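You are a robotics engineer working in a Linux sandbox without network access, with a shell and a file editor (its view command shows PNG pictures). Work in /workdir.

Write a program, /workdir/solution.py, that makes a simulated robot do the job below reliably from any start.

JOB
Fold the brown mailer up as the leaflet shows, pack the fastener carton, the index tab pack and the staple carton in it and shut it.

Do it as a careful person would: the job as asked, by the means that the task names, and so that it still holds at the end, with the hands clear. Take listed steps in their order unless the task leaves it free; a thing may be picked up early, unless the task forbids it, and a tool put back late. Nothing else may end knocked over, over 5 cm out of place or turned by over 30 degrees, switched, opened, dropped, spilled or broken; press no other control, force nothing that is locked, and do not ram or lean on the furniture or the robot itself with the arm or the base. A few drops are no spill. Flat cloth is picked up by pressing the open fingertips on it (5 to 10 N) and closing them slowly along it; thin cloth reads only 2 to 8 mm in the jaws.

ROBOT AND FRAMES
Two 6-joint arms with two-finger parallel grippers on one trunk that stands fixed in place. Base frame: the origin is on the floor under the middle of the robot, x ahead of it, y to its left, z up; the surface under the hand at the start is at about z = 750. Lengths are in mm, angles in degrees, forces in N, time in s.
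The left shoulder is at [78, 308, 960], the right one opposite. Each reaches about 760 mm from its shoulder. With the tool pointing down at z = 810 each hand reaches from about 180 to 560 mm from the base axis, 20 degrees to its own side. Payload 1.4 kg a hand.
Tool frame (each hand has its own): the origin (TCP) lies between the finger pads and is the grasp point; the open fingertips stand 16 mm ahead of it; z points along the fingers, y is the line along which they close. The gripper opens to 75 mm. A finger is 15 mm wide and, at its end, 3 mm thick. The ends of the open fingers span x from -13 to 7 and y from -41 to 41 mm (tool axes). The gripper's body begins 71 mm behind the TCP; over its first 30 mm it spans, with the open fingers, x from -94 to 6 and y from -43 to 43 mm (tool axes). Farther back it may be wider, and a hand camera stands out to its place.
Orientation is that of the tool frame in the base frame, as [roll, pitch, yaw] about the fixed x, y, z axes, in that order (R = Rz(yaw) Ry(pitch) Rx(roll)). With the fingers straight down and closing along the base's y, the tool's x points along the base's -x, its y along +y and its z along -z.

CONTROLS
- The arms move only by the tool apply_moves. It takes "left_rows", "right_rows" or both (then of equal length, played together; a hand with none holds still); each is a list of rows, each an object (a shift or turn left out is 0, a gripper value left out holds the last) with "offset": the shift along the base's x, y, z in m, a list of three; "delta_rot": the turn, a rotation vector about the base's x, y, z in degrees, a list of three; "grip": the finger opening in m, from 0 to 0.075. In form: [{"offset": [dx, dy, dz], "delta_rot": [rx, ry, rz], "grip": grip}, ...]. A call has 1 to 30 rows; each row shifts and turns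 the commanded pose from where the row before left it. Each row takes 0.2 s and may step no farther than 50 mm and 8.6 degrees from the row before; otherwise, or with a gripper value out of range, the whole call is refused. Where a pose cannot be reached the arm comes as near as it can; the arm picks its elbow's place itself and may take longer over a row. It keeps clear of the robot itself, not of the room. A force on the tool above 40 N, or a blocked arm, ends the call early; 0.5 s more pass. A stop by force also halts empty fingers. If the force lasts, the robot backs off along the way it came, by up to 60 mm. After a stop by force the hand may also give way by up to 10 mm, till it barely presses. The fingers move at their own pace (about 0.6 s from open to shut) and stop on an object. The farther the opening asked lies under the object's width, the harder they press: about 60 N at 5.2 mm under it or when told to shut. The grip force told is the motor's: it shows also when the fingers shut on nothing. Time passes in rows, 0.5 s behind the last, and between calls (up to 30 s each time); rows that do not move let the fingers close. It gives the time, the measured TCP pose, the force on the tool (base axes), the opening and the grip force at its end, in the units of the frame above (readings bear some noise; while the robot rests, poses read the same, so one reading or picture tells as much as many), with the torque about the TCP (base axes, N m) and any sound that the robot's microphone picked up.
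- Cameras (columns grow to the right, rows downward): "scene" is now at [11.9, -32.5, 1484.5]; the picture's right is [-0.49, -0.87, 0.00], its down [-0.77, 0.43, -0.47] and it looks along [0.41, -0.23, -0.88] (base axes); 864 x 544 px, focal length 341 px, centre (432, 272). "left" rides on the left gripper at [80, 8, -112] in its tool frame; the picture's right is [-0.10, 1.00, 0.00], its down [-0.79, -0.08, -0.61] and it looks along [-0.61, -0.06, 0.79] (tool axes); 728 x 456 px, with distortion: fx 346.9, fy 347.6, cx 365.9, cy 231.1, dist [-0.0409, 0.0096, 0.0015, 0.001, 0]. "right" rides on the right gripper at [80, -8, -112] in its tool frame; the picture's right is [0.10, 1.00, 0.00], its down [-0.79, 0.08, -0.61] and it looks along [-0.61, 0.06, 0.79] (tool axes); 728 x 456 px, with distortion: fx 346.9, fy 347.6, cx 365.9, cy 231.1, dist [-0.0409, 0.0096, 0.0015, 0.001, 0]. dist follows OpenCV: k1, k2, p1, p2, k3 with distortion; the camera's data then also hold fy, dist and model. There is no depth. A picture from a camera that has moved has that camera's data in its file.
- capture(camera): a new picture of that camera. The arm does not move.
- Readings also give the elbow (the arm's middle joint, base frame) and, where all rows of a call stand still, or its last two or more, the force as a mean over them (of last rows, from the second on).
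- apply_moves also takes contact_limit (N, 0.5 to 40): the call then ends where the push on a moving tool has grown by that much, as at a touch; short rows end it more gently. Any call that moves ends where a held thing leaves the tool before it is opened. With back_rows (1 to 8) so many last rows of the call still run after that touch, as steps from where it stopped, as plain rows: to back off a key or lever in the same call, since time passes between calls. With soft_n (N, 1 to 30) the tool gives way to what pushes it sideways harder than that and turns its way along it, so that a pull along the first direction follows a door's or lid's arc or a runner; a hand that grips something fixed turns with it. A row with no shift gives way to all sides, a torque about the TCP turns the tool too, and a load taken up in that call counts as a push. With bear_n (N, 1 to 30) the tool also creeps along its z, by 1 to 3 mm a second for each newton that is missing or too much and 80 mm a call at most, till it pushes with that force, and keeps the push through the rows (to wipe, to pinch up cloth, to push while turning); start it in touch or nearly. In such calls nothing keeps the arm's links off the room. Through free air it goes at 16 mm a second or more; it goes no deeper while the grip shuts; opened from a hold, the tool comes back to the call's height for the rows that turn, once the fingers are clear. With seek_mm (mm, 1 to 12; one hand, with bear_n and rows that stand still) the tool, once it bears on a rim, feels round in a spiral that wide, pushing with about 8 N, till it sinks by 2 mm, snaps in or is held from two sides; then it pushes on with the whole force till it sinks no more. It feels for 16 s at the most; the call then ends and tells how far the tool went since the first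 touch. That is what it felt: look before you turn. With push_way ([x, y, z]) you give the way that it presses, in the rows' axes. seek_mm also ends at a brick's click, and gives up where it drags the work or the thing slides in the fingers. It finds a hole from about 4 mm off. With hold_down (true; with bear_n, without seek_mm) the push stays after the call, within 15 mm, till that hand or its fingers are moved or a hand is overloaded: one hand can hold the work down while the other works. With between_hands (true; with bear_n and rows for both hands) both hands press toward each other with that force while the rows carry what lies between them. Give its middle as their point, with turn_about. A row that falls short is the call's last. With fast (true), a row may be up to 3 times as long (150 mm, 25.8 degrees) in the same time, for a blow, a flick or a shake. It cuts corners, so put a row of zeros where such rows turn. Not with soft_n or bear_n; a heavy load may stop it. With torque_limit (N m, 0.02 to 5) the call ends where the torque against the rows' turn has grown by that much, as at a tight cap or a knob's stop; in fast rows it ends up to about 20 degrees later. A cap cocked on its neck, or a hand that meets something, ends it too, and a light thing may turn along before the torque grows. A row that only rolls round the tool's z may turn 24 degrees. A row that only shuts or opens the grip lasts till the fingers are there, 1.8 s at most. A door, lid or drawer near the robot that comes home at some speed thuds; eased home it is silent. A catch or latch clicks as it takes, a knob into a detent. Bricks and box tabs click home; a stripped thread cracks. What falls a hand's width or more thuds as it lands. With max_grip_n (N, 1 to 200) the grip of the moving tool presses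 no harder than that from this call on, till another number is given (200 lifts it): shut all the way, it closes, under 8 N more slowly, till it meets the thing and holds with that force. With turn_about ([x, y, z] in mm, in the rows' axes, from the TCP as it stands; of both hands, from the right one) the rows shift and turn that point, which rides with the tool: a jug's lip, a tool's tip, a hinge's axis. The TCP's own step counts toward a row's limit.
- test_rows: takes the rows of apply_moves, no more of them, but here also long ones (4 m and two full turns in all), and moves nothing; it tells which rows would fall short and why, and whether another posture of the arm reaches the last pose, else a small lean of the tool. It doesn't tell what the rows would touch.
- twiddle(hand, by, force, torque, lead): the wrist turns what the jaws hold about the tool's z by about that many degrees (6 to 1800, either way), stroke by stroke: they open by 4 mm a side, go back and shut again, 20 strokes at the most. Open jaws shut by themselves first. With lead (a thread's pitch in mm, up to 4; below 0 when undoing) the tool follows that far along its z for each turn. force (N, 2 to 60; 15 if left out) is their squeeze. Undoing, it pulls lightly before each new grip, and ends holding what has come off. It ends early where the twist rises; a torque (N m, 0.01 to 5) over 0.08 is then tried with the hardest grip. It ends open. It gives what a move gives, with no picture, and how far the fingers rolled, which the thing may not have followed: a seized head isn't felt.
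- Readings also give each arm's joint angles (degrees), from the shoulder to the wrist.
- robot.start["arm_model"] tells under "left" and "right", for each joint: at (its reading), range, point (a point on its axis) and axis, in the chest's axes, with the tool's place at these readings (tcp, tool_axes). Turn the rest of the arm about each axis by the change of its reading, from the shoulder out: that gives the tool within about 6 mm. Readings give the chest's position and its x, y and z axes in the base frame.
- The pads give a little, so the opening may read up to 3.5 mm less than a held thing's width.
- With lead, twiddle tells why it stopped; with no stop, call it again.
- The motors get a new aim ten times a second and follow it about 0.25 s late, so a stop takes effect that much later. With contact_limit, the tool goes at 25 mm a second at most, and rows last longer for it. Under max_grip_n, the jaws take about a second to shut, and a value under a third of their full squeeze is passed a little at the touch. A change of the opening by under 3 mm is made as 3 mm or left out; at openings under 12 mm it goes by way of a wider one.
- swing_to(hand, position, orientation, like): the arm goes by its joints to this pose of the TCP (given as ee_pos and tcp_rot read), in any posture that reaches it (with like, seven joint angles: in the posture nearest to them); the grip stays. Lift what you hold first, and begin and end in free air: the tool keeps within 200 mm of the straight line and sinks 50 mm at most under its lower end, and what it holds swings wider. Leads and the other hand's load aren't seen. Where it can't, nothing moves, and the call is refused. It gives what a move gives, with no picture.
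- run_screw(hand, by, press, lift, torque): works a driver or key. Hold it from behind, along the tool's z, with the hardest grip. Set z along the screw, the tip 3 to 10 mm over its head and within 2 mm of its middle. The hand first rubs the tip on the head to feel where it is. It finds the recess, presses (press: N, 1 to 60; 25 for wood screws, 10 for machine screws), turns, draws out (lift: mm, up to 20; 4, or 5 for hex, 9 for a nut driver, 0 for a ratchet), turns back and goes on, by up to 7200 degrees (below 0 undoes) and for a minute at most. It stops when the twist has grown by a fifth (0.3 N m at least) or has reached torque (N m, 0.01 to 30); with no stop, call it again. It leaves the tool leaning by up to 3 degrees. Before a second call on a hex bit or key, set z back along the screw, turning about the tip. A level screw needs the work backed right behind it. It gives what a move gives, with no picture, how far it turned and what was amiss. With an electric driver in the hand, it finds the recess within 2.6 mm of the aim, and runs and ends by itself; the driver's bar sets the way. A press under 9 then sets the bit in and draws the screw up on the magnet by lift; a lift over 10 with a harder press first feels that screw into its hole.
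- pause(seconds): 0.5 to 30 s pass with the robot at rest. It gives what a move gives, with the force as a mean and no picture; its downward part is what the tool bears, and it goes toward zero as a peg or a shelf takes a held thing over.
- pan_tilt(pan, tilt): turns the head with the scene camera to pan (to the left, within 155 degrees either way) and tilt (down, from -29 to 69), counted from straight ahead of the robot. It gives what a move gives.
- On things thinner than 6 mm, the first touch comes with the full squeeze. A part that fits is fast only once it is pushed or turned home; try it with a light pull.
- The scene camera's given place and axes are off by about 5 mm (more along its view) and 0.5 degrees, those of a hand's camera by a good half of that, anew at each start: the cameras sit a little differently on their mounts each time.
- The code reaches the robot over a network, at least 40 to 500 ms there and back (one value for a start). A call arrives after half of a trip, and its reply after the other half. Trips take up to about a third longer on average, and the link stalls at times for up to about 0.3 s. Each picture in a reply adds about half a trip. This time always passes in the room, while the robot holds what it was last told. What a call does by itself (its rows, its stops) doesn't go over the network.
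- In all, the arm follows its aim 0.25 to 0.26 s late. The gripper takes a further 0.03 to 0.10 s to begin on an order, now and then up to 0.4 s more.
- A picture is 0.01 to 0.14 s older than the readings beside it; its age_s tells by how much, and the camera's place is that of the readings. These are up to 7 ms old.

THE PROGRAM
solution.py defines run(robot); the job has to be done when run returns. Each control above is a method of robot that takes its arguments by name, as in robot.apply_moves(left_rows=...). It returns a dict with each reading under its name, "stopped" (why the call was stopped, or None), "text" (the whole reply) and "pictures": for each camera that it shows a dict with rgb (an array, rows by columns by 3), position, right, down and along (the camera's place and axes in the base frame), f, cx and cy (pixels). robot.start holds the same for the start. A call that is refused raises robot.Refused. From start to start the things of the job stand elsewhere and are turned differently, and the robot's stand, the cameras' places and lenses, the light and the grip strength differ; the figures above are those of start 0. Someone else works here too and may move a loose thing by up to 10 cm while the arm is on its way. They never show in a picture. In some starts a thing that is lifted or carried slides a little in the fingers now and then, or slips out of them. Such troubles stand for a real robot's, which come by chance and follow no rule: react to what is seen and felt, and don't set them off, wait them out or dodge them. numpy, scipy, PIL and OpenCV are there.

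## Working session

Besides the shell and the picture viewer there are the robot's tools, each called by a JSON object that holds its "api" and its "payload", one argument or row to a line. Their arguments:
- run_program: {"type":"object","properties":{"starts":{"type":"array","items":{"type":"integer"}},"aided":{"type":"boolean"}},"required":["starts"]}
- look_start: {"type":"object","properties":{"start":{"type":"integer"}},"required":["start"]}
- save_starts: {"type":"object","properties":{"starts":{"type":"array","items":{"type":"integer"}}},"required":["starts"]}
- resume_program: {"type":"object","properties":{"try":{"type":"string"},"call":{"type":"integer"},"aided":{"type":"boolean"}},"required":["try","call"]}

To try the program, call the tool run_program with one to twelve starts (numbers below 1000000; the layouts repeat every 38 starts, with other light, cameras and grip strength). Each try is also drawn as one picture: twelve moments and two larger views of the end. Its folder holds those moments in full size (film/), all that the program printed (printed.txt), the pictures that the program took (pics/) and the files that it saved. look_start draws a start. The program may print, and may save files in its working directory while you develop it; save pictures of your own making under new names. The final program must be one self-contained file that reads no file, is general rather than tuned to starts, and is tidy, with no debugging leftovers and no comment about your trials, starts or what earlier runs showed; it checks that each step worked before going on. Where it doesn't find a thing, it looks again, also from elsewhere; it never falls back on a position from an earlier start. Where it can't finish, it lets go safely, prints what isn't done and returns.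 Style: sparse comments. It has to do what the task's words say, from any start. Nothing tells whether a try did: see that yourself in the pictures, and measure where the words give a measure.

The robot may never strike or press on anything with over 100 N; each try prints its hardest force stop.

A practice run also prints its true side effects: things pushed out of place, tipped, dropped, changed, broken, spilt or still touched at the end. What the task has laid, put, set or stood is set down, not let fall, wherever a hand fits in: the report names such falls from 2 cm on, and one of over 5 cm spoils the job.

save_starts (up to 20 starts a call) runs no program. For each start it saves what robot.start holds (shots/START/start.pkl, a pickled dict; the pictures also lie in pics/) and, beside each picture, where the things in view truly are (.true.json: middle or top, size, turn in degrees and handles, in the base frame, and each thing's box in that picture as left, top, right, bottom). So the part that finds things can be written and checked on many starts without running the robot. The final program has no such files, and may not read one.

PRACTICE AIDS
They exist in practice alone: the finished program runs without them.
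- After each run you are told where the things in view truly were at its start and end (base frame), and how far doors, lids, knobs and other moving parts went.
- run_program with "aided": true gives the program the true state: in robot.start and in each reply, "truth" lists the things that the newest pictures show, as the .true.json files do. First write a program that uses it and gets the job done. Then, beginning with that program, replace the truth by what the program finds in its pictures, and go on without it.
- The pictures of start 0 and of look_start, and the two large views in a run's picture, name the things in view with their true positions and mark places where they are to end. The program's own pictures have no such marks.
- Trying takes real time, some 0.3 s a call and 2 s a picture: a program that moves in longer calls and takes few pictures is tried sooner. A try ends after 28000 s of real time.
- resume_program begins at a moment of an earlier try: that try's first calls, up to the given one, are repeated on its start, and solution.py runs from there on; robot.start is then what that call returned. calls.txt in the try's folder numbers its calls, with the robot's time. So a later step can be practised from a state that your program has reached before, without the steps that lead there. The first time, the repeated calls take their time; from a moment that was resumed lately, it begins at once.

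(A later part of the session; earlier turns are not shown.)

```bash
cd /workdir; cat src/c_cam.py src/dbg.py
```

```text
from b_box import *


# ---------------------------------------------------------------- pictures

def sample(img, uv, border=None):
    shape = uv.shape[:-1]
    uv = uv.reshape(1, -1, 2) if uv.ndim == 2 else uv
    how = dict(borderMode=cv2.BORDER_REPLICATE) if border is None else dict(borderValue=border)
    out = cv2.remap(img, uv.astype(np.float32), None, cv2.INTER_LINEAR, **how)
    return out.reshape(shape + img.shape[2:])


class View:
    """A picture with its camera; T is the best known pose, told the one that the robot gave."""

    def __init__(self, name, data):
        self.name = name
        self.rgb = data['rgb']
        self.h, self.w = self.rgb.shape[:2]
        u, _, vt = np.linalg.svd(np.array([data['right'], data['down'], data['along']], float).T)
        self.T = self.told = frame(data['position'], u @ vt)
        self.f = vec(data['f'], data.get('fy', data['f']))
        self.centre = vec(data['cx'], data['cy'])
        self.dist = vec(*data.get('dist', [0] * 5))
        self.soft = cv2.GaussianBlur(self.rgb.astype(np.float32), (0, 0), 0.7)
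        self.hidden = np.zeros((self.h, self.w), np.float32)

    def project(self, P, T=None):
        T = self.T if T is None else T
        c = (P - T[:3, 3]) @ T[:3, :3]
        z = np.maximum(c[..., 2], 1e-3)
        x, y = c[..., 0] / z, c[..., 1] / z
        k1, k2, p1, p2, k3 = self.dist
        r2 = np.minimum(x * x + y * y, 3)
        k = 1 + r2 * (k1 + r2 * (k2 + r2 * k3))
        xy = np.stack([x * k + 2 * p1 * x * y + p2 * (r2 + 2 * x * x),
                       y * k + p1 * (r2 + 2 * y * y) + 2 * p2 * x * y], -1)
        return np.clip(xy * self.f + self.centre, -9000, 9000)

    def on_level(self, uv, z):
        K = np.array([[self.f[0], 0, self.centre[0]], [0, self.f[1], self.centre[1]], [0, 0, 1]])
        n = cv2.undistortPoints(np.asarray(uv, float).reshape(-1, 1, 2), K, self.dist).reshape(-1, 2)
        d = np.c_[n, np.ones(len(n))] @ self.T[:3, :3].T
        return self.T[:3, 3] + d * ((z - self.T[2, 3]) / d[:, 2:])

    def shows(self, uv):
        inside = (uv > 3).all(-1) & (uv < (self.w - 4, self.h - 4)).all(-1)
        return inside & (sample(self.hidden, uv) < .5)

    def hide(self, solids, grow, T=None):
        mask = np.zeros((self.h, self.w), np.uint8)
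        for P in solids:
            cv2.fillConvexPoly(mask, cv2.convexHull(self.project(P, T).astype(np.int32)), 1)
        mask = cv2.dilate(mask, np.ones((2 * grow + 1,) * 2, np.uint8))
        self.hidden = np.maximum(self.hidden, mask)

    def from_above(self, T, us, vs):
        """The picture laid out on the plane of the frame T; rows run along vs."""
        U, V = np.meshgrid(us, vs)
        return sample(self.soft, self.project(apply(T, np.stack([U, V, 0 * U], -1))), 0)

    def colour_at(self, P):
        uv = self.project(P)
        uv = uv[self.shows(uv)]
        if len(uv) < 5:
            raise Trouble('the mailer is out of sight')
        return np.median(sample(self.soft, uv), 0)

    def likeness(self, colour, shaded=False):
        """How much each pixel looks like the card; in shade it is darker and warmer."""
        d = np.log(self.soft + 6) - np.log(colour + 6).astype(np.float32)
        light = d.mean(-1)
        tint = d - light[..., None]
        like = np.exp(-(tint ** 2).sum(-1) / (2 * .13 ** 2)) * np.clip((light + 1.1) / .6, 0, 1)
        if shaded:
            warm = np.exp(-((tint - (.13, 0, -.13)) ** 2).sum(-1) / (2 * .09 ** 2))
            like = np.maximum(like, warm * np.interp(light, (-1.55, -1.25, -.6, -.3), (0, 1, 1, 0)))
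        return like.astype(np.float32)

    def learn_card(self, colour):
        self.log, self.like = np.log(self.soft + 6), self.likeness(colour, shaded=True)


# ---------------------------------------------------------------- the flat blank

NOTCH = arc((0, -126.2), 10, 90, 0) + [(89, -126.2)]
SLOTS = [[(84.5, v), (84.5, v + 22), (88.3, v + 22), (88.3, v), (84.5, v)] for v in (19.5, -41.5)]
RIM = [NOTCH, [(u, -v) for u, v in EAR[:0:-1]], [(145, -59), (162, -59)],
       [(164, -54.5), (234.5, -52.5), (234.5, -43)], [(234.5, -18), (234.5, 18)],
       [(234.5, 43), (234.5, 52.5), (164, 54.5)], [(162, 59), (145, 59)], EAR[1:], WING[1:], [(78, 242)] + FLAP[1:] + [(0, 299.9)]]


def edge_points(chains, step=4):
    """Points along the right half's cut edges and their mirror images, with outward normals."""
    points, normals = [], []
    for chain in chains:
        for a, b in zip(np.array(chain[:-1], float), np.array(chain[1:], float)):
            n = max(1, round(np.linalg.norm(b - a) / step))
            t = unit(b - a)
            for k in range(n):
                p = a + (b - a) * (k + .5) / n
                for s in (1, -1):
                    points.append((s * p[0], p[1], CARD))
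                    normals.append((s * t[1], -t[0], 0))
    return np.array(points), np.array(normals)


BLANK_EDGE, BLANK_NORMAL = edge_points(RIM + SLOTS)
BLANK_FACE = np.array([(u, v, CARD) for u in range(-70, 71, 10) for v in range(-100, 220, 10)], float)


def spot_blank(view):
    """Rough pose of the flat blank, by its outline in a top view of the desk."""
    step = 4.
    xs, ys = np.arange(-150, 1100, step), np.arange(-850, 700, step)
    top = view.from_above(flat(0, 0, 0, TABLE + CARD), xs, ys)
    light = np.log(top[..., 1] + top[..., 2] + 12)
    n = 85
    best = (-np.inf,)
    for yaw in np.arange(-180, 180, 3.):
        stencil = np.zeros((2 * n + 1,) * 2, np.float32)
        for s in (1, -1):
            ij = np.rint((BLANK_EDGE - 6 * s * BLANK_NORMAL) @ rz(yaw).T / step).astype(int) + n
            np.add.at(stencil, (ij[:, 1], ij[:, 0]), s)
        score = cv2.matchTemplate(light, stencil, cv2.TM_CCORR)
        j, i = np.unravel_index(score.argmax(), score.shape)
        best = max(best, (score[j, i], xs[i + n], ys[j + n], yaw))
    return flat(*best[1:])


def swing_onto_blank(view, M, like, span=72):
    """Turns a camera's pose till the blank's outline roughly covers what the picture shows."""
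    like = np.where(view.hidden > 0, np.nan, cv2.GaussianBlur(like, (0, 0), 3)).astype(np.float32)
    steps = np.arange(-span, span + 1, 4.)
    shifts = np.stack(np.meshgrid(steps, steps), -1).reshape(-1, 1, 2)
    inner, outer = (apply(M, (BLANK_EDGE + s * BLANK_NORMAL)[::3]) for s in (-4, 4))
    best = (-np.inf,)
    for roll in (-5, -2.5, 0, 2.5, 5):
        T = view.T @ frame(R=rz(roll))
        a, b = (sample(like, view.project(P, T)[None] + shifts, np.nan) for P in (inner, outer))
        score = np.nansum(a - b, 1)
        best = max(best, (score.max(), roll, *shifts[score.argmax(), 0]))
    _, roll, du, dv = best
    tilt = np.degrees(vec(.9 * dv, -.85 * du, 0) / view.f[0])
    return view.T @ frame(R=rz(roll) @ from_rotvec(tilt))


def find_edges(view, like, colour, uv, normal, reach):
    """For each point, how far along its normal the card ends, and whether an end was seen."""
    s = np.arange(-reach - 2, reach + 2.1, .5)
    line = uv[:, None] + normal[:, None] * s[None, :, None]
    card, rgb = sample(like, line), sample(view.soft, line)
    strength = np.linalg.norm(rgb[:, 2:-6] - rgb[:, 6:-2], axis=-1) / np.linalg.norm(colour)
    strength *= np.clip(card[:, :-8] - .7 * card[:, 8:], 0, 1) * (sample(view.hidden, line)[:, 4:-4] < .5)
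    s = s[4:-4]
    i, k = np.arange(len(uv)), np.argmax(strength * (1 - .4 * (s / reach) ** 2), 1)
    slope = np.linalg.norm(rgb[:, 3:-5] - rgb[:, 5:-3], axis=-1)
    w = np.maximum(slope - .5 * slope[i, k][:, None], 0) * (np.abs(s[None] - s[k][:, None]) <= 2)
    return (w * s).sum(1) / (w.sum(1) + 1e-9), (strength[i, k] > .06) & (k > 0) & (k < len(s) - 1)


def fit_blank(view, M, reaches, rough=False):
    """The camera's pose relative to the flat blank, and the share of its outline that agrees."""
    colour = view.colour_at(apply(M, BLANK_FACE))
    like = view.likeness(colour)
    T = inv(M) @ (swing_onto_blank(view, M, like) if rough else view.T)
    for reach in reaches:
        uv = view.project(BLANK_EDGE, T)
        seen = view.shows(uv)
        if seen.sum() < 40:
            return T, 0.
        P, N, uv = BLANK_EDGE[seen], BLANK_NORMAL[seen], uv[seen]
        along = view.project(P + np.cross((0, 0, .5), N), T) - uv
        normal = along[:, ::-1] * (1, -1) / (np.linalg.norm(along, axis=1, keepdims=True) + 1e-9)
        normal *= np.sign((normal * (view.project(P + .5 * N, T) - uv)).sum(1, keepdims=True))
        d, found = find_edges(view, like, colour, uv, normal, reach)
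        target = uv + normal * d[:, None]
        for _ in range(4):
            def miss(x):
                moved = frame(T[:3, 3] + x[:3], from_rotvec(x[3:]) @ T[:3, :3])
                return ((target - view.project(P, moved)) * normal).sum(1)
            r = miss(np.zeros(6))
            J = np.array([(r - miss(e)) / .05 for e in .05 * np.eye(6)]).T
            w = found / (1 + (r / max(.5, reach / 4)) ** 2)
            x = np.linalg.solve(J.T @ (J * w[:, None]) + np.diag([.02] * 3 + [.3] * 3), J.T @ (w * r))
            T = frame(T[:3, 3] + x[:3], from_rotvec(x[3:]) @ T[:3, :3])
    return T, (found & (np.abs(r) < 1)).mean()


def find_fingertips(view, opening):
    """Where the two fingertips stand out against the card: (tool point, pixel) pairs."""
    mount = camera_mount(view.name)
    grey = view.soft.sum(-1)
    found = []
    for s in (1, -1):
        tip = vec(6, s * (opening / 2 + 1.5), 15.3)
        uv = view.project(tip, mount)
        u0, v0 = int(uv[0]) - 32, int(uv[1]) - 32
        patch = cv2.resize(grey[v0:v0 + 80, u0:u0 + 64], None, fx=4, fy=4, interpolation=cv2.INTER_CUBIC)
        bright, dark = np.percentile(patch, 70), np.percentile(patch[240:], 8)
        _, labels, stats, _ = cv2.connectedComponentsWithStats((patch < (bright + dark) / 2).astype(np.uint8))
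        if bright < 1.6 * dark or len(stats) < 2:
            continue
        blob = labels == 1 + stats[1:, cv2.CC_STAT_AREA].argmax()
        top = np.flatnonzero(blob.any(1))[0]
        if top < 8 or top > 240 or not (16 < blob[top + 16].sum() < 64 and blob[top + 60].sum() < 130):
            continue
        u = np.nonzero(blob[top:top + 10])[1].mean()
        found.append((tip, vec(u0 + (u + .5) / 4 - .5, v0 + top / 4 - .5)))
    return found


# ---------------------------------------------------------------- the mailer at any stage

def rims(step=5):
    """Points round each panel: owner, place, outward normal, and the panel whose crease it lies on."""
    found = []
    for k, (name, panel) in enumerate(PANELS.items()):
        for a, b, n in zip(*panel.sides()):
            count = round(np.linalg.norm(b - a) / step)
            for p in a + (b - a) * (np.arange(count)[:, None] + .5) / max(count, 1):
                crease = -1
                for j, (other, o) in enumerate(PANELS.items()):
                    on_line = o.outline[np.abs((o.outline - o.pivot[:2]) @ o.out[:2]) < .1] @ np.abs(o.out[1::-1])
                    if (name in (other, o.parent) and o.parent and abs((p - o.pivot[:2]) @ o.out[:2]) < .1
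                            and on_line.min() < p @ np.abs(o.out[1::-1]) < on_line.max()):
                        crease = j
                found.append((k, *p, CARD / 2, *n, 0, crease))
    found = np.array(found)
    return found[:, 0].astype(int), found[:, 1:4], found[:, 4:7], found[:, 7].astype(int)


RIM_OWNER, RIM_POINT, RIM_NORMAL, RIM_CREASE = rims()
NAMES = list(PANELS)
SIDES = [panel.sides() for panel in PANELS.values()]


def frames_of(M, folds):
    T = {None: M}
    for name, panel in PANELS.items():
        T[name] = T[panel.parent] @ panel.fold(folds.get(name, 0))
    return np.array([T[name] for name in NAMES])


def carried(F, P):
    return np.einsum('nij,nj->ni', F[:, :3, :3], P) + F[:, :3, 3]


def first_hit(F, eye, P):
    """The panel that the ray from the eye through each point meets first, or -1."""
    near, which = np.full(len(P), np.inf), np.full(len(P), -1)
    for k, (T, (A, _, N)) in enumerate(zip(F, SIDES)):
        o, d = apply(inv(T), eye), (P - eye) @ T[:3, :3]
        t = (np.copysign(CARD / 2, o[2]) + CARD / 2 - o[2]) / (d[:, 2] + 1e-9)
        inside = ((o[:2] + t[:, None] * d[:, :2]) @ N.T < (A * N).sum(1) + .6).all(1)
        hit = inside & (t > 0) & (t < near)
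        near[hit], which[hit] = t[hit], k
    return which


class Edges:
    """The mailer's edges that should show in a picture."""

    def __init__(self, view, M, folds, only=None):
        F, eye = frames_of(M, folds), view.T[:3, 3]
        bent = np.array([abs(folds.get(name, 0)) > 30 for name in NAMES] + [True])
        keep = bent[RIM_CREASE] & (True if only is None else np.isin(RIM_OWNER, [NAMES.index(n) for n in only]))
        owner, local, outward = RIM_OWNER[keep], RIM_POINT[keep], RIM_NORMAL[keep]
        P, face = carried(F[owner], local), F[owner, :3, 2]
        out = np.einsum('nij,nj->ni', F[owner, :3, :3], outward)
        ray = (P - eye) / np.linalg.norm(P - eye, axis=1, keepdims=True)
        across = np.cross(ray, np.cross(face, out))
        across *= np.sign((across * out).sum(1, keepdims=True)) / (np.linalg.norm(across, axis=1, keepdims=True) + 1e-9)
        lift = CARD / 2 * np.sign((across * face).sum(1))
        P, local = P + lift[:, None] * face, local + lift[:, None] * (0, 0, 1)
        pixel = np.linalg.norm(P - eye, axis=1, keepdims=True) / view.f[0]
        own = first_hit(F, eye, P - (CARD + pixel) * across) == owner
        beyond = first_hit(F, eye, P + (1.5 + 2 * pixel) * across)
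        alike = (beyond >= 0) & (np.abs((F[beyond, :3, 2] * face).sum(1)) > .94)
        uv = view.project(P)
        keep = own & ~alike & view.shows(uv)
        self.owner, self.local, self.uv, self.clear = owner[keep], local[keep], uv[keep], beyond[keep] < 0
        along = view.project(P + .5 * np.cross(face, out))[keep] - self.uv
        self.normal = along[:, ::-1] * (1, -1) / (np.linalg.norm(along, axis=1, keepdims=True) + 1e-9)
        self.normal *= np.sign((self.normal * (view.project(P + across)[keep] - self.uv)).sum(1, keepdims=True))
        self.view = view

    def strength(self, s):
        """How much each point's surroundings, s pixels farther out, look like the card's edge."""
        view = self.view
        line = self.uv[:, None] + self.normal[:, None] * np.asarray(s, float)[None, :, None]
        step = self.normal[:, None]
        a, b = sample(view.log, line - step), sample(view.log, line + step)
        inside, outside = sample(view.like, line - 2 * step), sample(view.like, line + 2 * step)
        cut = np.linalg.norm(a - b, axis=-1) * (sample(view.hidden, line) < .5)
        return cut * np.where(self.clear[:, None], np.clip(inside - .7 * outside, 0, 1), inside * outside)

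    def find(self, reach):
        s = np.arange(-reach - 1, reach + 1.1, .5)
        e = self.strength(s)
        i, k = np.arange(len(e)), np.argmax(e * (1 - .4 * (s / reach) ** 2), 1)
        w = np.maximum(e - .6 * e[i, k][:, None], 0) * (np.abs(s[None] - s[k][:, None]) <= 2)
        self.target = self.uv + self.normal * ((w * s).sum(1) / (w.sum(1) + 1e-9))[:, None]
        self.found = (e[i, k] > .05) & (k > 0) & (k < len(s) - 1)

    def miss(self, F):
        return ((self.target - self.view.project(carried(F[self.owner], self.local))) * self.normal).sum(1)

    def score(self):
        return (np.clip(self.strength((-.7, 0, .7)).max(1) / .15, 0, 1) - .4).sum() if len(self.uv) else 0


def family(name):
    return [name] + [n for child, panel in PANELS.items() if panel.parent == name for n in family(child)]


def fit_mailer(views, M, folds, loose, reaches=(6, 4, 3, 2)):
    """Fits the mailer's place and the folds in loose (each with its spread) to pictures."""
    names = [n for n in loose if n in PANELS]
    spread = vec(*[loose.get('place', .01)] * 2, loose.get('place', .01) / 2, *[loose[n] for n in names])

    def state(x):
        return M @ frame((x[0], x[1], 0), rz(x[2])), {**folds, **{n: folds.get(n, 0) + d for n, d in zip(names, x[3:])}}

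    x = 0 * spread
    for reach in reaches:
        edges = [e for e in (Edges(view, *state(x)) for view in views) if len(e.uv)]
        if not edges:
            raise Trouble('the mailer is out of sight')
        for e in edges:
            e.find(reach)

        def miss(x):
            F = frames_of(*state(x))
            return np.concatenate([e.miss(F) for e in edges])

        found, r = np.concatenate([e.found for e in edges]), miss(x)
        J = np.array([(r - miss(x + d)) / .05 for d in .05 * np.eye(len(x))]).T
        step = 0 * x
        for _ in range(4):
            w = found / (1 + ((r - J @ step) / max(.5, reach / 4)) ** 2)
            step = np.linalg.solve(J.T @ (J * w[:, None]) + np.diag(spread ** -2), J.T @ (w * r) - x / spread ** 2)
        x = x + step
    good, owner = found & (np.abs(r - J @ step) < 1), np.concatenate([e.owner for e in edges])
    return *state(x), {n: (good[owner == k].sum(), (owner == k).sum()) for k, n in enumerate(NAMES)}


# ---------------------------------------------------------------- the goods

# Each carton's size, and sums of red, green and blue that are positive for its colour.
GOODS = {'fastener carton': ((100, 42, 17), [(-.5, -.5, .76), (0, -1, .9)]),
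         'index tab pack': ((85, 45, 16), [(-1.5, 2.23, -1), (1, -.88, 0)]),
         'staple carton': ((65, 38, 16), [(-1, .86, 0), (0, .93, -1)])}
BOARD = 8
COMPASS = np.array([(cosd(a), sind(a)) for a in range(0, 360, 10)])


def corners(size):
    return np.array([(a * size[0] / 2, b * size[1] / 2, c * size[2]) for a in (-1, 1) for b in (-1, 1) for c in (0, 1)])


def find_carton(view, name, level, near, within):
    """The frame of a lying carton's underside, by the outline of its colour; None where it doesn't show."""
    size, tests = GOODS[name]
    mask = (view.soft @ np.transpose(tests) > 2).all(-1) & (view.hidden < .5)
    mask = cv2.morphologyEx(mask.astype(np.uint8), cv2.MORPH_OPEN, np.ones((2, 2), np.uint8))
    glare = (view.soft[..., 2] > 140) & (view.soft[..., 2] > .88 * view.soft[..., 0])
    best = (4.5, None)
    for joined in (mask, mask | glare):
        labels = cv2.connectedComponents(cv2.dilate(joined, np.ones((3, 3), np.uint8)))[1] * mask
        for k in 1 + np.flatnonzero(np.bincount(labels.ravel())[1:] > 40):
            hull = cv2.convexHull(np.argwhere(labels == k)[:, ::-1].astype(np.float32))[:, 0] - .5
            centre, (a, b), turn = cv2.minAreaRect(view.on_level(hull, level + size[2])[:, :2].astype(np.float32))
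            farthest = hull[(hull @ COMPASS.T).argmax(0)]
            free = view.shows(farthest + 3 * COMPASS)
            if not (.7 < max(a, b) / size[0] < 1.6 and .6 < min(a, b) / size[1] < 2 and free.sum() > 20
                    and np.linalg.norm(np.subtract(centre, near)) < within):
                continue

            def miss(x):
                r = (view.project(apply(flat(*x, level), corners(size))) @ COMPASS.T).max(0) - (farthest * COMPASS).sum(1) - .5
                return np.where(r > 0, r / 2, r)[free]

            fit = least_squares(miss, (*centre, turn + 90 * (b > a)), loss='soft_l1', f_scale=.7)
            misfit = np.abs(fit.fun).mean() * np.linalg.norm(view.T[:3, 3] - (*centre, level)) / view.f[0]
            if misfit < best[0]:
                best = (misfit, flat(*fit.x, level))
    return best[1]
import sys,pickle,os,time
from e_job import *
from PIL import Image
np.set_printoptions(precision=1,suppress=True,linewidth=200)
SHORT={'front wall':'F','back wall':'B','left front ear':'lfe','right front ear':'rfe','left back ear':'lbe','right back ear':'rbe','left outer wall':'lo','right outer wall':'ro','left wall top':'lt','right wall top':'rt','left inner wall':'li','right inner wall':'ri','lid':'L','left lid wing':'lw','right lid wing':'rw','tuck flap':'T'}
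class DRig(Rig):
    n=0; now=0; watch=(); full=False; truth={}; quiet=False
    def call(self,name,**args):
        r=super().call(name,**args); self.n+=1; self.now=r.get('time_s',self.now)
        self.truth={t['name'].replace('brown mailer ',''):t for t in r.get('truth',[])}
        if name!='capture':
            odd=[l for l in r['text'].split('\n') if not l.startswith(('time_s','left_','right_','chest','head pan','left joints','right joints'))]
            if odd: print('   !!',self.n,*odd)
        return r
    def state(self):
        t=self.truth; m=t.get('brown mailer')
        s=' '.join(f"{v}={t[k]['now']:.1f}" for k,v in SHORT.items() if k in t and (min(abs(t[k]['now']),abs(t[k]['now']-90))>1.5 or self.full or (k in self.watch)))
        return (f"M={m['centre'][0]:.0f},{m['centre'][1]:.0f},{m['centre'][2]:.0f} {m['yaw']:.0f} t{m['tilt']} " if m else '')+s
    def tell(self,tag,M=np.eye(4),hands=HANDS,cams=('scene',)):
        tr={}
        for c in cams:
            v=self.look(c); tr.update(self.truth); Image.fromarray(v.rgb).save(f'v_{self.n:03d}_{tag.replace(" ","_")}_{c}.jpg',quality=90)
        if cams: self.truth=tr
        s=''
        for h in hands:
            a=self.arms[h]; s+=f" {h[0]}: p={apply(inv(M),a.pose[:3,3])} e={M[:3,:3].T@(a.pose[:3,3]-a.goal[:3,3])} o={a.opening:.0f}"
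        print(f'#{self.n} {self.now:.0f}s {tag}:',self.state(),s)
    def save(self,name,**extra):
        d={k:v for k,v in self.__dict__.items() if k!='robot'}
        pickle.dump((d,extra),open(f'ck_{name}.pkl','wb')); print(f'== checkpoint {name} at call {self.n}')
    def load(self,run,name):
        d,extra=pickle.load(open(f'/workdir/runs/{run}/ck_{name}.pkl','rb')); self.__dict__.update(d)
        for a in self.arms.values(): a.__dict__.setdefault('push',np.zeros(3)); a.__dict__.setdefault('point',vec(2,0,16))
        return extra
def begin():
    sys.stdout=open('out.txt','w',buffering=1)
def tool(p,z,y,at=(0,0,0)):
    z=unit(z); y=unit(np.array(y,float)-z*(z@np.array(y,float))); R=np.c_[np.cross(y,z),y,z]
    return frame(np.array(p,float)-R@vec(*at),R)
def link_frames(hand,T):
    q=inverse(hand,T); R=rz(q[0]); p=SHOULDER+R@vec(20,0,0); F=[]
    for turn,link in ((q[1],(0,0,264)),(q[2]-90,(245,0,60)),(q[3],(74,0,0))):
        R=R@ry(turn); p=p+R@vec(*link); F.append(frame(p,R))
    F.append(frame(p,R@rz(90-q[4])))
    F=[MIRROR@f for f in F] if hand=='left' else F
    return np.array(F[:3]+[F[3]]+[T@MIRROR if hand=='left' else T])
_link,_sph=pickle.load(open('/workdir/dev/spheres.pkl','rb'))
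def spheres(hand,T):
    f=link_frames(hand,T)[_link]; return np.einsum('kij,kj->ki',f[:,:3,:3],_sph[:,:3])+f[:,:3,3]
def clear(L,R):
    A,B=spheres('left',L),spheres('right',R)
    return (np.linalg.norm(A[:,None]-B[None],axis=-1)-_sph[:,3][:,None]-_sph[:,3][None]).min()
def room(hand,T):
    s=spheres(hand,T); r=_sph[:,3]; use=_link>=2
    box=np.hypot(np.maximum(s[:,0]-160,0),np.maximum(s[:,2]-885,0))-r
    cyl=np.hypot(s[:,0]-60,s[:,1]-(300 if hand=='left' else -300))-r-62
    return min(box[use].min(),cyl[use].min())

class DJob(Job):
    forces=False
    def note(self,tag,*cams):
        rig=self.rig; tr=dict(rig.truth)
        for c in cams:
            v=rig.look(c); tr.update(rig.truth); Image.fromarray(v.rgb).save(f'v_{rig.n:03d}_{tag.split()[0]}_{c}.jpg',quality=90)
            v.soft=None; v.hidden=v.hidden.astype(np.uint8); pickle.dump((v,rig.truth,self.M,dict(self.folds)),open(f'v_{rig.n:03d}_{tag.split()[0]}_{c}.pkl','wb'))
        rig.truth=tr
        s=''
        for h in HANDS:
            p=self.where(h)
            if np.hypot(*p[:2])<330 and p[2]<190: s+=f" {h[0].upper()}{p}"+(f"o{rig.arms[h].opening:.0f}")+(f" F{self.M[:3,:3].T@rig.arms[h].force}" if self.forces else '')
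        print(f'#{rig.n} {rig.now:.0f}s {tag}:',rig.state(),s)
    def save(self,name):
        for v,_,_ in self.rig.tips: v.rgb=v.soft=v.hidden=None
        self.rig.save(name,**{k:v for k,v in self.__dict__.items() if k!='rig'})
    def load(self,run,name):
        self.__dict__.update(self.rig.load(run,name))
def start(robot,run=None,name=None):
    begin(); job=DJob(DRig(robot))
    if run: job.load(run,name)
    return job

LONG={'front wall':'front','back wall':'back','lid':'lid','tuck flap':'flap'}
for _s in ('left','right'): LONG.update({f'{_s} front ear':f'{_s} front ear',f'{_s} back ear':f'{_s} back ear',f'{_s} outer wall':f'{_s} outer',f'{_s} wall top':f'{_s} top',f'{_s} inner wall':f'{_s} inner',f'{_s} lid wing':f'{_s} wing'})
def true_folds(t): return {v:t[k]['now'] for k,v in LONG.items() if k in t}
def load_view(f):
    v,t,M,folds=pickle.load(open(f,'rb')); v.soft=cv2.GaussianBlur(v.rgb.astype(np.float32),(0,0),.7); v.hidden=v.hidden.astype(np.float32); return v,t,M,folds
def overlay(v,M,folds,z=3,pad=25):
    e=Edges(v,M,folds); e.find(2); lo=np.maximum(e.uv.min(0)-pad,0).astype(int); hi=(e.uv.max(0)+pad).astype(int)
    im=cv2.resize(v.rgb[lo[1]:hi[1],lo[0]:hi[0]],None,fx=z,fy=z,interpolation=cv2.INTER_CUBIC); r=np.abs(e.miss(frames_of(M,folds)))
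    for p,f,d,c in zip(e.uv,e.found,r,e.clear): cv2.circle(im,tuple(((p-lo+.5)*z).astype(int)),1,((0,255,0) if c else (0,255,255)) if f and d<1 else (255,0,0),-1)
    return im
def sheet(ims,cols=3,file='/workdir/dev/v.png',w=None):
    w=w or 1400//cols; ims=[cv2.resize(i,(w,int(i.shape[0]*w/i.shape[1])),interpolation=cv2.INTER_AREA) for i in ims]; h=max(i.shape[0] for i in ims)
    W=np.zeros((h*((len(ims)+cols-1)//cols),w*cols,3),np.uint8)
    for k,i in enumerate(ims): W[k//cols*h:k//cols*h+i.shape[0],k%cols*w:(k%cols+1)*w]=i
    Image.fromarray(W).save(file)
```

```bash
cd /workdir; cat dev/fake.py dev/opt.py dev/f1.py dev/f9.py dev/show.py; cat solution.py; ls runs/051_start38 runs/051_start38/film; ls start0/pics
```

```text
"""Offline check of the job's moves: joint slack, stand keep-out, hand-hand, table, panels."""
import sys; sys.path.insert(0,'/workdir/src')
from dbg import *
from dbg import _sph,_link
def hand_cloud(hand,opening,step=4.):
    P=[]
    for s in (1,-1):
        for (z0,b0,t0),(z1,b1,t1) in zip(FIN,FIN[1:]):
            for t in np.arange(0,1,step/max(abs(z1-z0),abs(b1-b0))):
                z,b,th=z0+(z1-z0)*t,b0+(b1-b0)*t,t0+(t1-t0)*t
                for x in np.linspace(b,6.5,int((6.5-b)/step)+2):
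                    P+=[(x,s*opening/2,z),(x,s*(opening/2+th),z)]
    nf=len(P); g=lambda a,b: np.linspace(a,b,int(abs(b-a)/7)+2)
    def box(x0,x1,y0,y1,z0,z1):
        return [(x,y,z) for x in g(x0,x1) for y in g(y0,y1) for z in g(z0,z1) if x in (x0,x1) or y in (y0,y1) or z in (z0,z1)]
    m=1 if hand=='left' else -1
    P+=box(-94,6,-43,43,-101,-71)+box(-75,-13,-31,31,-190,-101)+box(6,75,-8,8,-130,-114)+box(68,106,8*m-21,8*m+21,-142,-104)
    return np.array(P,float),nf
_clouds={}
def cloud(hand,opening):
    k=(hand,round(opening))
    if k not in _clouds: _clouds[k]=hand_cloud(*k)
    return _clouds[k]
def panel_gap(P,folds,name):
    Q=apply(inv(placed(folds,name)),P); O=PANELS[name].outline; A,B=O,np.roll(O,-1,0); D=B-A
    w=Q[:,None,:2]-A; t=np.clip((w*D).sum(-1)/(D*D).sum(-1),0,1); d=np.linalg.norm(w-t[...,None]*D,axis=-1).min(1)
    cr=((A[:,1]>Q[:,None,1])!=(B[:,1]>Q[:,None,1]))&(Q[:,None,0]<A[:,0]+(Q[:,None,1]-A[:,1])*D[:,0]/(D[:,1]+1e-12))
    d=np.where(cr.sum(1)%2,-d,d); h=np.abs(Q[:,2]-CARD/2)-CARD/2
    return np.where((d>0)|(h>0),np.hypot(np.maximum(d,0),np.maximum(h,0)),np.maximum(d,h))
def stretch(q):
    return .5*(516.2-np.sqrt(264**2+252.2**2+2*264*252.2*cosd(max(q[2]-13.76,0))))-2 if q[2]>13.76 else q[2]-16
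class FakeRobot:
    start={'left_ee_pos':[281.4,425.5,959.9],'left_tcp_rot':[-180,-2,-179.4],'left_opening':75,'left_contact_force':[0,0,0],
           'right_ee_pos':[351.7,-178.8,962.4],'right_tcp_rot':[178.9,.3,-179.3],'right_opening':75,'right_contact_force':[0,0,0]}
class FakeRig(Rig):
    def __init__(self):
        super().__init__(FakeRobot); self.rows=[]; self.history=[]
        for h,a in self.arms.items(): a.aim=a.q=inverse(h,PARK[h])
    def play(self,paths,free=False):
        n=max(map(len,paths.values()))
        for i in range(n):
            cmd={}
            for h,a in self.arms.items():
                if h in paths:
                    r=paths[h][min(i,len(paths[h])-1)]; a.aim=a.q=inverse(h,r.T); a.grip=r.grip; a.opening=max(r.grip,2); a.push=r.push; a.true=r.T
                cmd[h]=a.aim+give(h,a.aim,a.push,a.point)
            self.rows.append({h:(a.goal,a.grip,cmd[h],h in paths) for h,a in self.arms.items()})
    def settle(self,*a,**k): pass
    def wait(self,s): pass
    def call(self,*a,**k): return None
    def take(self,r): pass
class FakeJob(Job):
    verbose=True; tips=False; panels=True
    def __init__(self,X=400,yaw=None,Y=-232):
        super().__init__(FakeRig()); self.M=flat(X,Y,WORK_YAW if yaw is None else yaw); self.home=(X,Y); self.worst={}; self.before={}; self.shots=[]
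    def locate(self,*a,**k): pass
    def note(self,tag,*cams):
        rows,self.rig.rows=self.rig.rows,[]
        if not rows: return
        out={}
        def low(k,v,extra=''):
            if k not in out or v<out[k][0]: out[k]=(v,extra)
        for i,r in enumerate(rows):
            low('hh',min(clear(r['left'][0],r['right'][0]),clear(forward('left',r['left'][2]),forward('right',r['right'][2]))),f'@{i}/{len(rows)}')
            for h,(T,g,q,moved) in r.items():
                if not moved: continue
                m=np.minimum(q-LIMITS[:,0],LIMITS[:,1]-q); m[2]=min(m[2],stretch(q)); low(h[0]+'J',m.min(),f'j{m.argmin()+1}')
                low(h[0]+'room',min(room(h,T),room(h,forward(h,q))))
                if self.folds.get('back',0)>60:
                    Q=apply(inv(self.M)@T,cloud(h,g)[0][::5]); low(h[0]+'lid',min(panel_gap(Q,self.folds,n).min() for n in ('flap','lid','left wing','right wing')))
                    S=apply(inv(self.M),spheres(h,T)); low(h[0]+'link',min((panel_gap(S,self.folds,n)-_sph[:,3])[_link<4].min() for n in ('flap','lid','left wing','right wing')))
                P,nf=cloud(h,g); low(h[0]+'tab',apply(T,P[P[:,2]<-12])[:,2].min()-TABLE)
        s=' '.join(f'{k}={v:.0f}{e}' for k,(v,e) in out.items() if v<{'J':12}.get(k[1:],15 if k[1:] in ('tab','lid','link') else 25))
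        for k,(v,e) in out.items():
            if v<self.worst.get(k,(1e9,))[0]: self.worst[k]=(round(v),tag,e)
        if self.panels:
            for h,(T,g,q,moved) in rows[-1].items():
                P,nf=cloud(h,g); Q=apply(inv(self.M)@T,P)
                for name in PANELS:
                    d=panel_gap(Q,self.folds,name); k=d.argmin()
                    if d[k]<6 and P[k,2]<(99 if self.tips else 12) and (moved or P[k,2]<8): s+=f' [{h[0]}:{name} {d[k]:.0f} z{P[k,2]:.0f}]'
        self.shots.append((tag,dict(self.folds),rows[-1]))
        if self.verbose and s: print(f'  {tag}: {s}')
    def draw(self,tags=None,file='/workdir/dev/v.png',views=((-90,8),(0,8),(-90,89)),size=330,span=520):
        shots=[s for s in self.shots if tags is None or any(s[0].startswith(t) for t in tags)]; ims=[]
        for tag,folds,row in shots:
            line=[]
            for az,el in views:
                eye=rz(az)@ry(-el)@vec(1,0,0); rt=rz(az)@vec(0,1,0); up=np.cross(eye,rt); polys=[]
                for name,p in PANELS.items(): polys.append((apply(placed(folds,name),np.c_[p.outline,0*p.outline[:,0]+1.35]),(110,160,200)))
                for h,(T,g,q,_) in row.items():
                    X=inv(self.M)@T; m=1 if h=='left' else -1; col=(200,120,60) if h=='left' else (60,60,200)
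                    bx=lambda *b: np.array([(x,y,z) for x in b[:2] for y in b[2:4] for z in b[4:]],float)
                    for S in hand_solids(g)[:-1]+[bx(-94,6,-43,43,-101,-71),bx(-75,-13,-31,31,-190,-101),bx(6,75,-8,8,-130,-114),bx(68,106,8*m-21,8*m+21,-142,-104)]: polys.append((apply(X,S),col))
                im=np.full((size,size,3),255,np.uint8); f=lambda P: np.c_[size/2+(P-(0,20,90))@rt*size/span,size/2-(P-(0,20,90))@up*size/span]
                for P,col in sorted(polys,key=lambda p:(p[0]@eye).mean()):
                    H=cv2.convexHull(f(P).astype(np.int32)); o=im.copy(); cv2.fillConvexPoly(o,H,col); im=cv2.addWeighted(o,.55,im,.45,0); cv2.polylines(im,[H],True,tuple(int(c*.5) for c in col))
                cv2.putText(im,tag,(3,12),0,.4,(0,0,0)); line.append(im)
            ims.append(np.vstack(line))
        cv2.imwrite(file,np.hstack(ims))
"""Static pose scoring for stance searches."""
from fake import *
from scipy.optimize import differential_evolution
def pose(M,p,R,point=TIP):
    if np.ndim(R)==1: R=stance(*R)
    return M@frame(vec(*p)-R@vec(*point),R)
def jslack(h,T,push=(0,0,0),point=TIP):
    q=inverse(h,T); q=q+give(h,q,vec(*push),point)
    m=np.minimum(q-LIMITS[:,0],LIMITS[:,1]-q); m[2]=min(m[2],stretch(q)); m[5]+=3
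    return m.min(),m.argmin()+1
_c={}
def coarse(h,g):
    k=(h,round(g/5))
    if k not in _c:
        P,nf=hand_cloud(h,5*k[1],8.); _c[k]=np.vstack([P[:nf],P[nf::3]])
    return _c[k]
def tab(h,T,g=0):
    P=coarse(h,g); return apply(T,P[P[:,2]<-12])[:,2].min()-TABLE
def pgap(h,M,T,folds,names,g=0,above=12):
    P=coarse(h,g); Q=apply(inv(M)@T,P[P[:,2]<above]); Q=Q[Q[:,2]<260]
    return min(panel_gap(Q,folds,n).min() for n in names)
def solo(h,T,g=0,push=(0,0,0)):
    return dict(J=jslack(h,T,push)[0],room=room(h,T)*.6,tab=tab(h,T,g)*1.2)
def search(f,bounds,it=25,pop=10,seed=0):
    def cost(x):
        d=f(x); v=np.array(list(d.values())); return 3*np.log(np.exp(-np.minimum(v,45)/3).sum())+d.get('_',0)*0
    r=differential_evolution(cost,bounds,maxiter=it,popsize=pop,seed=seed,tol=1e-3,polish=False)
    d=f(r.x); lo=sorted(d.items(),key=lambda k:k[1])[:5]
    return r.x,' '.join(f'{k}={v:.0f}' for k,v in lo)
from fake import *
import e_job
F={'front':91,'back':89,**{f'{a} {b}':90 for a in ('left','right') for b in ('front ear','back ear','outer','top','inner')}}
for X,Y,C in ((374,-130,(621,193)),(374,-130,(290,140)),(384,-140,(340,295)),(364,-120,(610,90)),(374,-130,(560,290)),(374,-125,(390,90)),(374,-125,(340,90)),(374,-125,(440,90))):
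    print('==',X,Y,C); j=FakeJob(X,-70,Y); j.folds=dict(F); j.panels=C[0]==621
    j.find_goods=lambda n: flat(*C,-87,758); e_job.find_carton=lambda *a: flat(*C,-87,758); j.rig.look=lambda c: None
    j.pack('fastener carton',2.7); j.note('end')
    T=[r for t,f,r in j.shots if t=='gripped'][0]['left'][0]; print(T[:3,2].round(2),inverse('left',T).round())
from opt import *
F={'front':91,'back':89,**{f'{a} {b}':90 for a in ('left','right') for b in ('front ear','back ear','outer','top','inner')}}
MID=vec(2,0,16)
def flap(M,h,a,th,sig,flip,e):
    s=-1 if h=='left' else 1
    R=astride(90+s*(90-sig),flip)
    return M@placed({**F,'lid':a,'flap':th},'flap')@frame(vec(s*68,237.8+e,1.35)-R@MID,R)
for h,s in (('left',-1),('right',1)):
  for X,Y in ((380,-115),(420,-115)):
    for yaw in ((-60,-75,-90) if s<0 else (-90,-105,-120,-135)):
        M=flat(X,Y,yaw); o=''
        for lean in (55,):
            Ts=[pose(M,(s*u,v,124),(-s*lean,0,90+s*90)) for u,v in ((150,105),(130,100),(85,50),(46,55))]
            o+=f' sq{lean}: J{min(jslack(h,T)[0] for T in Ts):.0f} r{min(room(h,T) for T in Ts):.0f}'
        T=pose(M,(s*89,-36,45),(0,42,90)); o+=f' hold J{jslack(h,T)[0]:.0f} r{room(h,T):.0f}'
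        for flip,sig,e in ((1,10,20),(-1,10,20),(1,20,44),(-1,20,44)):
            Ts=[flap(M,h,a,th,sig,flip,e) for a,th in ((0,0),(0,40),(0,80),(0,110),(30,110),(62,110))]
            J=[jslack(h,T) for T in Ts]; k=int(np.argmin([j[0] for j in J]))
            o+=f' |{"tip" if (inv(M)@Ts[0])[2,0]<0 else "hinge"} s{sig}: J{J[k][0]:.0f}j{J[k][1]}@{k} r{min(room(h,T) for T in Ts):.0f} t{min(tab(h,T) for T in Ts):.0f}'
        print(h[0],X,yaw,o)
import sys,glob,os
from PIL import Image,ImageDraw
run=sys.argv[1] if len(sys.argv)>1 and sys.argv[1]!='-' else sorted(glob.glob('/workdir/runs/*'))[-1]
pat=sys.argv[2] if len(sys.argv)>2 else '*'
cols=int(sys.argv[3]) if len(sys.argv)>3 else 4
box=eval(sys.argv[4]) if len(sys.argv)>4 else (300,120,660,400)
fs=sorted(set(f for p in pat.split(',') for f in glob.glob(f'{run}/v_{p}*.jpg')))
w=1400//cols; h=w*7//9
if not fs: sys.exit()
W=Image.new('RGB',(w*cols,h*((len(fs)+cols-1)//cols)))
for i,f in enumerate(fs):
    im=Image.open(f)
    if 'scene' in f: im=im.crop(box).resize((w,h),Image.LANCZOS)
    else: im=im.rotate(180).crop((70,0,656,456)).resize((w,h),Image.LANCZOS)
    ImageDraw.Draw(im).text((3,3),os.path.basename(f)[2:-4],fill=(0,255,255))
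    W.paste(im,((i%cols)*w,(i//cols)*h))
W.save('/workdir/dev/v.png')
import sys; sys.path.insert(0,'/workdir/src')
from dbg import *
def run(robot):
    job=start(robot,'047_start38','right'); rig=job.rig; job.forces=True
    job.let_go('left',20); job.park('left')
    job.carry('right','right outer',PACK_PLACE)
    job.let_go('right',20); job.park('right')
    job.locate(('lid',))
    level=CARD
    for name in GOODS:
        job.pack(name,level); level+=GOODS[name][0][2]
        print({k:(t['centre'],t['yaw'],t['tilt']) for k,t in rig.truth.items() if k in GOODS})
    job.locate(('lid',))
    job.save('packed')
runs/051_start38:
calls.txt
ck_packed.pkl
film
film.png
out.txt
pics
printed.txt
solution.py
v_307_carton_left.jpg
v_307_carton_left.pkl
v_315_gripped_left.jpg
v_315_gripped_left.pkl
v_319_over_left.jpg
v_319_over_left.pkl
v_324_down_scene.jpg
v_324_down_scene.pkl
v_327_packed_left.jpg
v_327_packed_left.pkl
v_334_carton_left.jpg
v_334_carton_left.pkl
v_342_gripped_left.jpg
v_342_gripped_left.pkl
v_348_over_left.jpg
v_348_over_left.pkl
v_354_down_scene.jpg
v_354_down_scene.pkl
v_357_packed_left.jpg
v_357_packed_left.pkl
v_364_carton_left.jpg
v_364_carton_left.pkl
v_372_gripped_left.jpg
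v_372_gripped_left.pkl
v_376_over_left.jpg
v_376_over_left.pkl
v_381_down_scene.jpg
v_381_down_scene.pkl
v_384_packed_left.jpg
v_384_packed_left.pkl

runs/051_start38/film:
00_655s.png
01_655s.png
02_676s.png
03_700s.png
04_712s.png
05_728s.png
06_751s.png
07_768s.png
08_784s.png
09_820s.png
10_835s.png
11_835s.png
000_left.json
000_left.png
000_right.json
000_right.png
000_scene.json
000_scene.png
```

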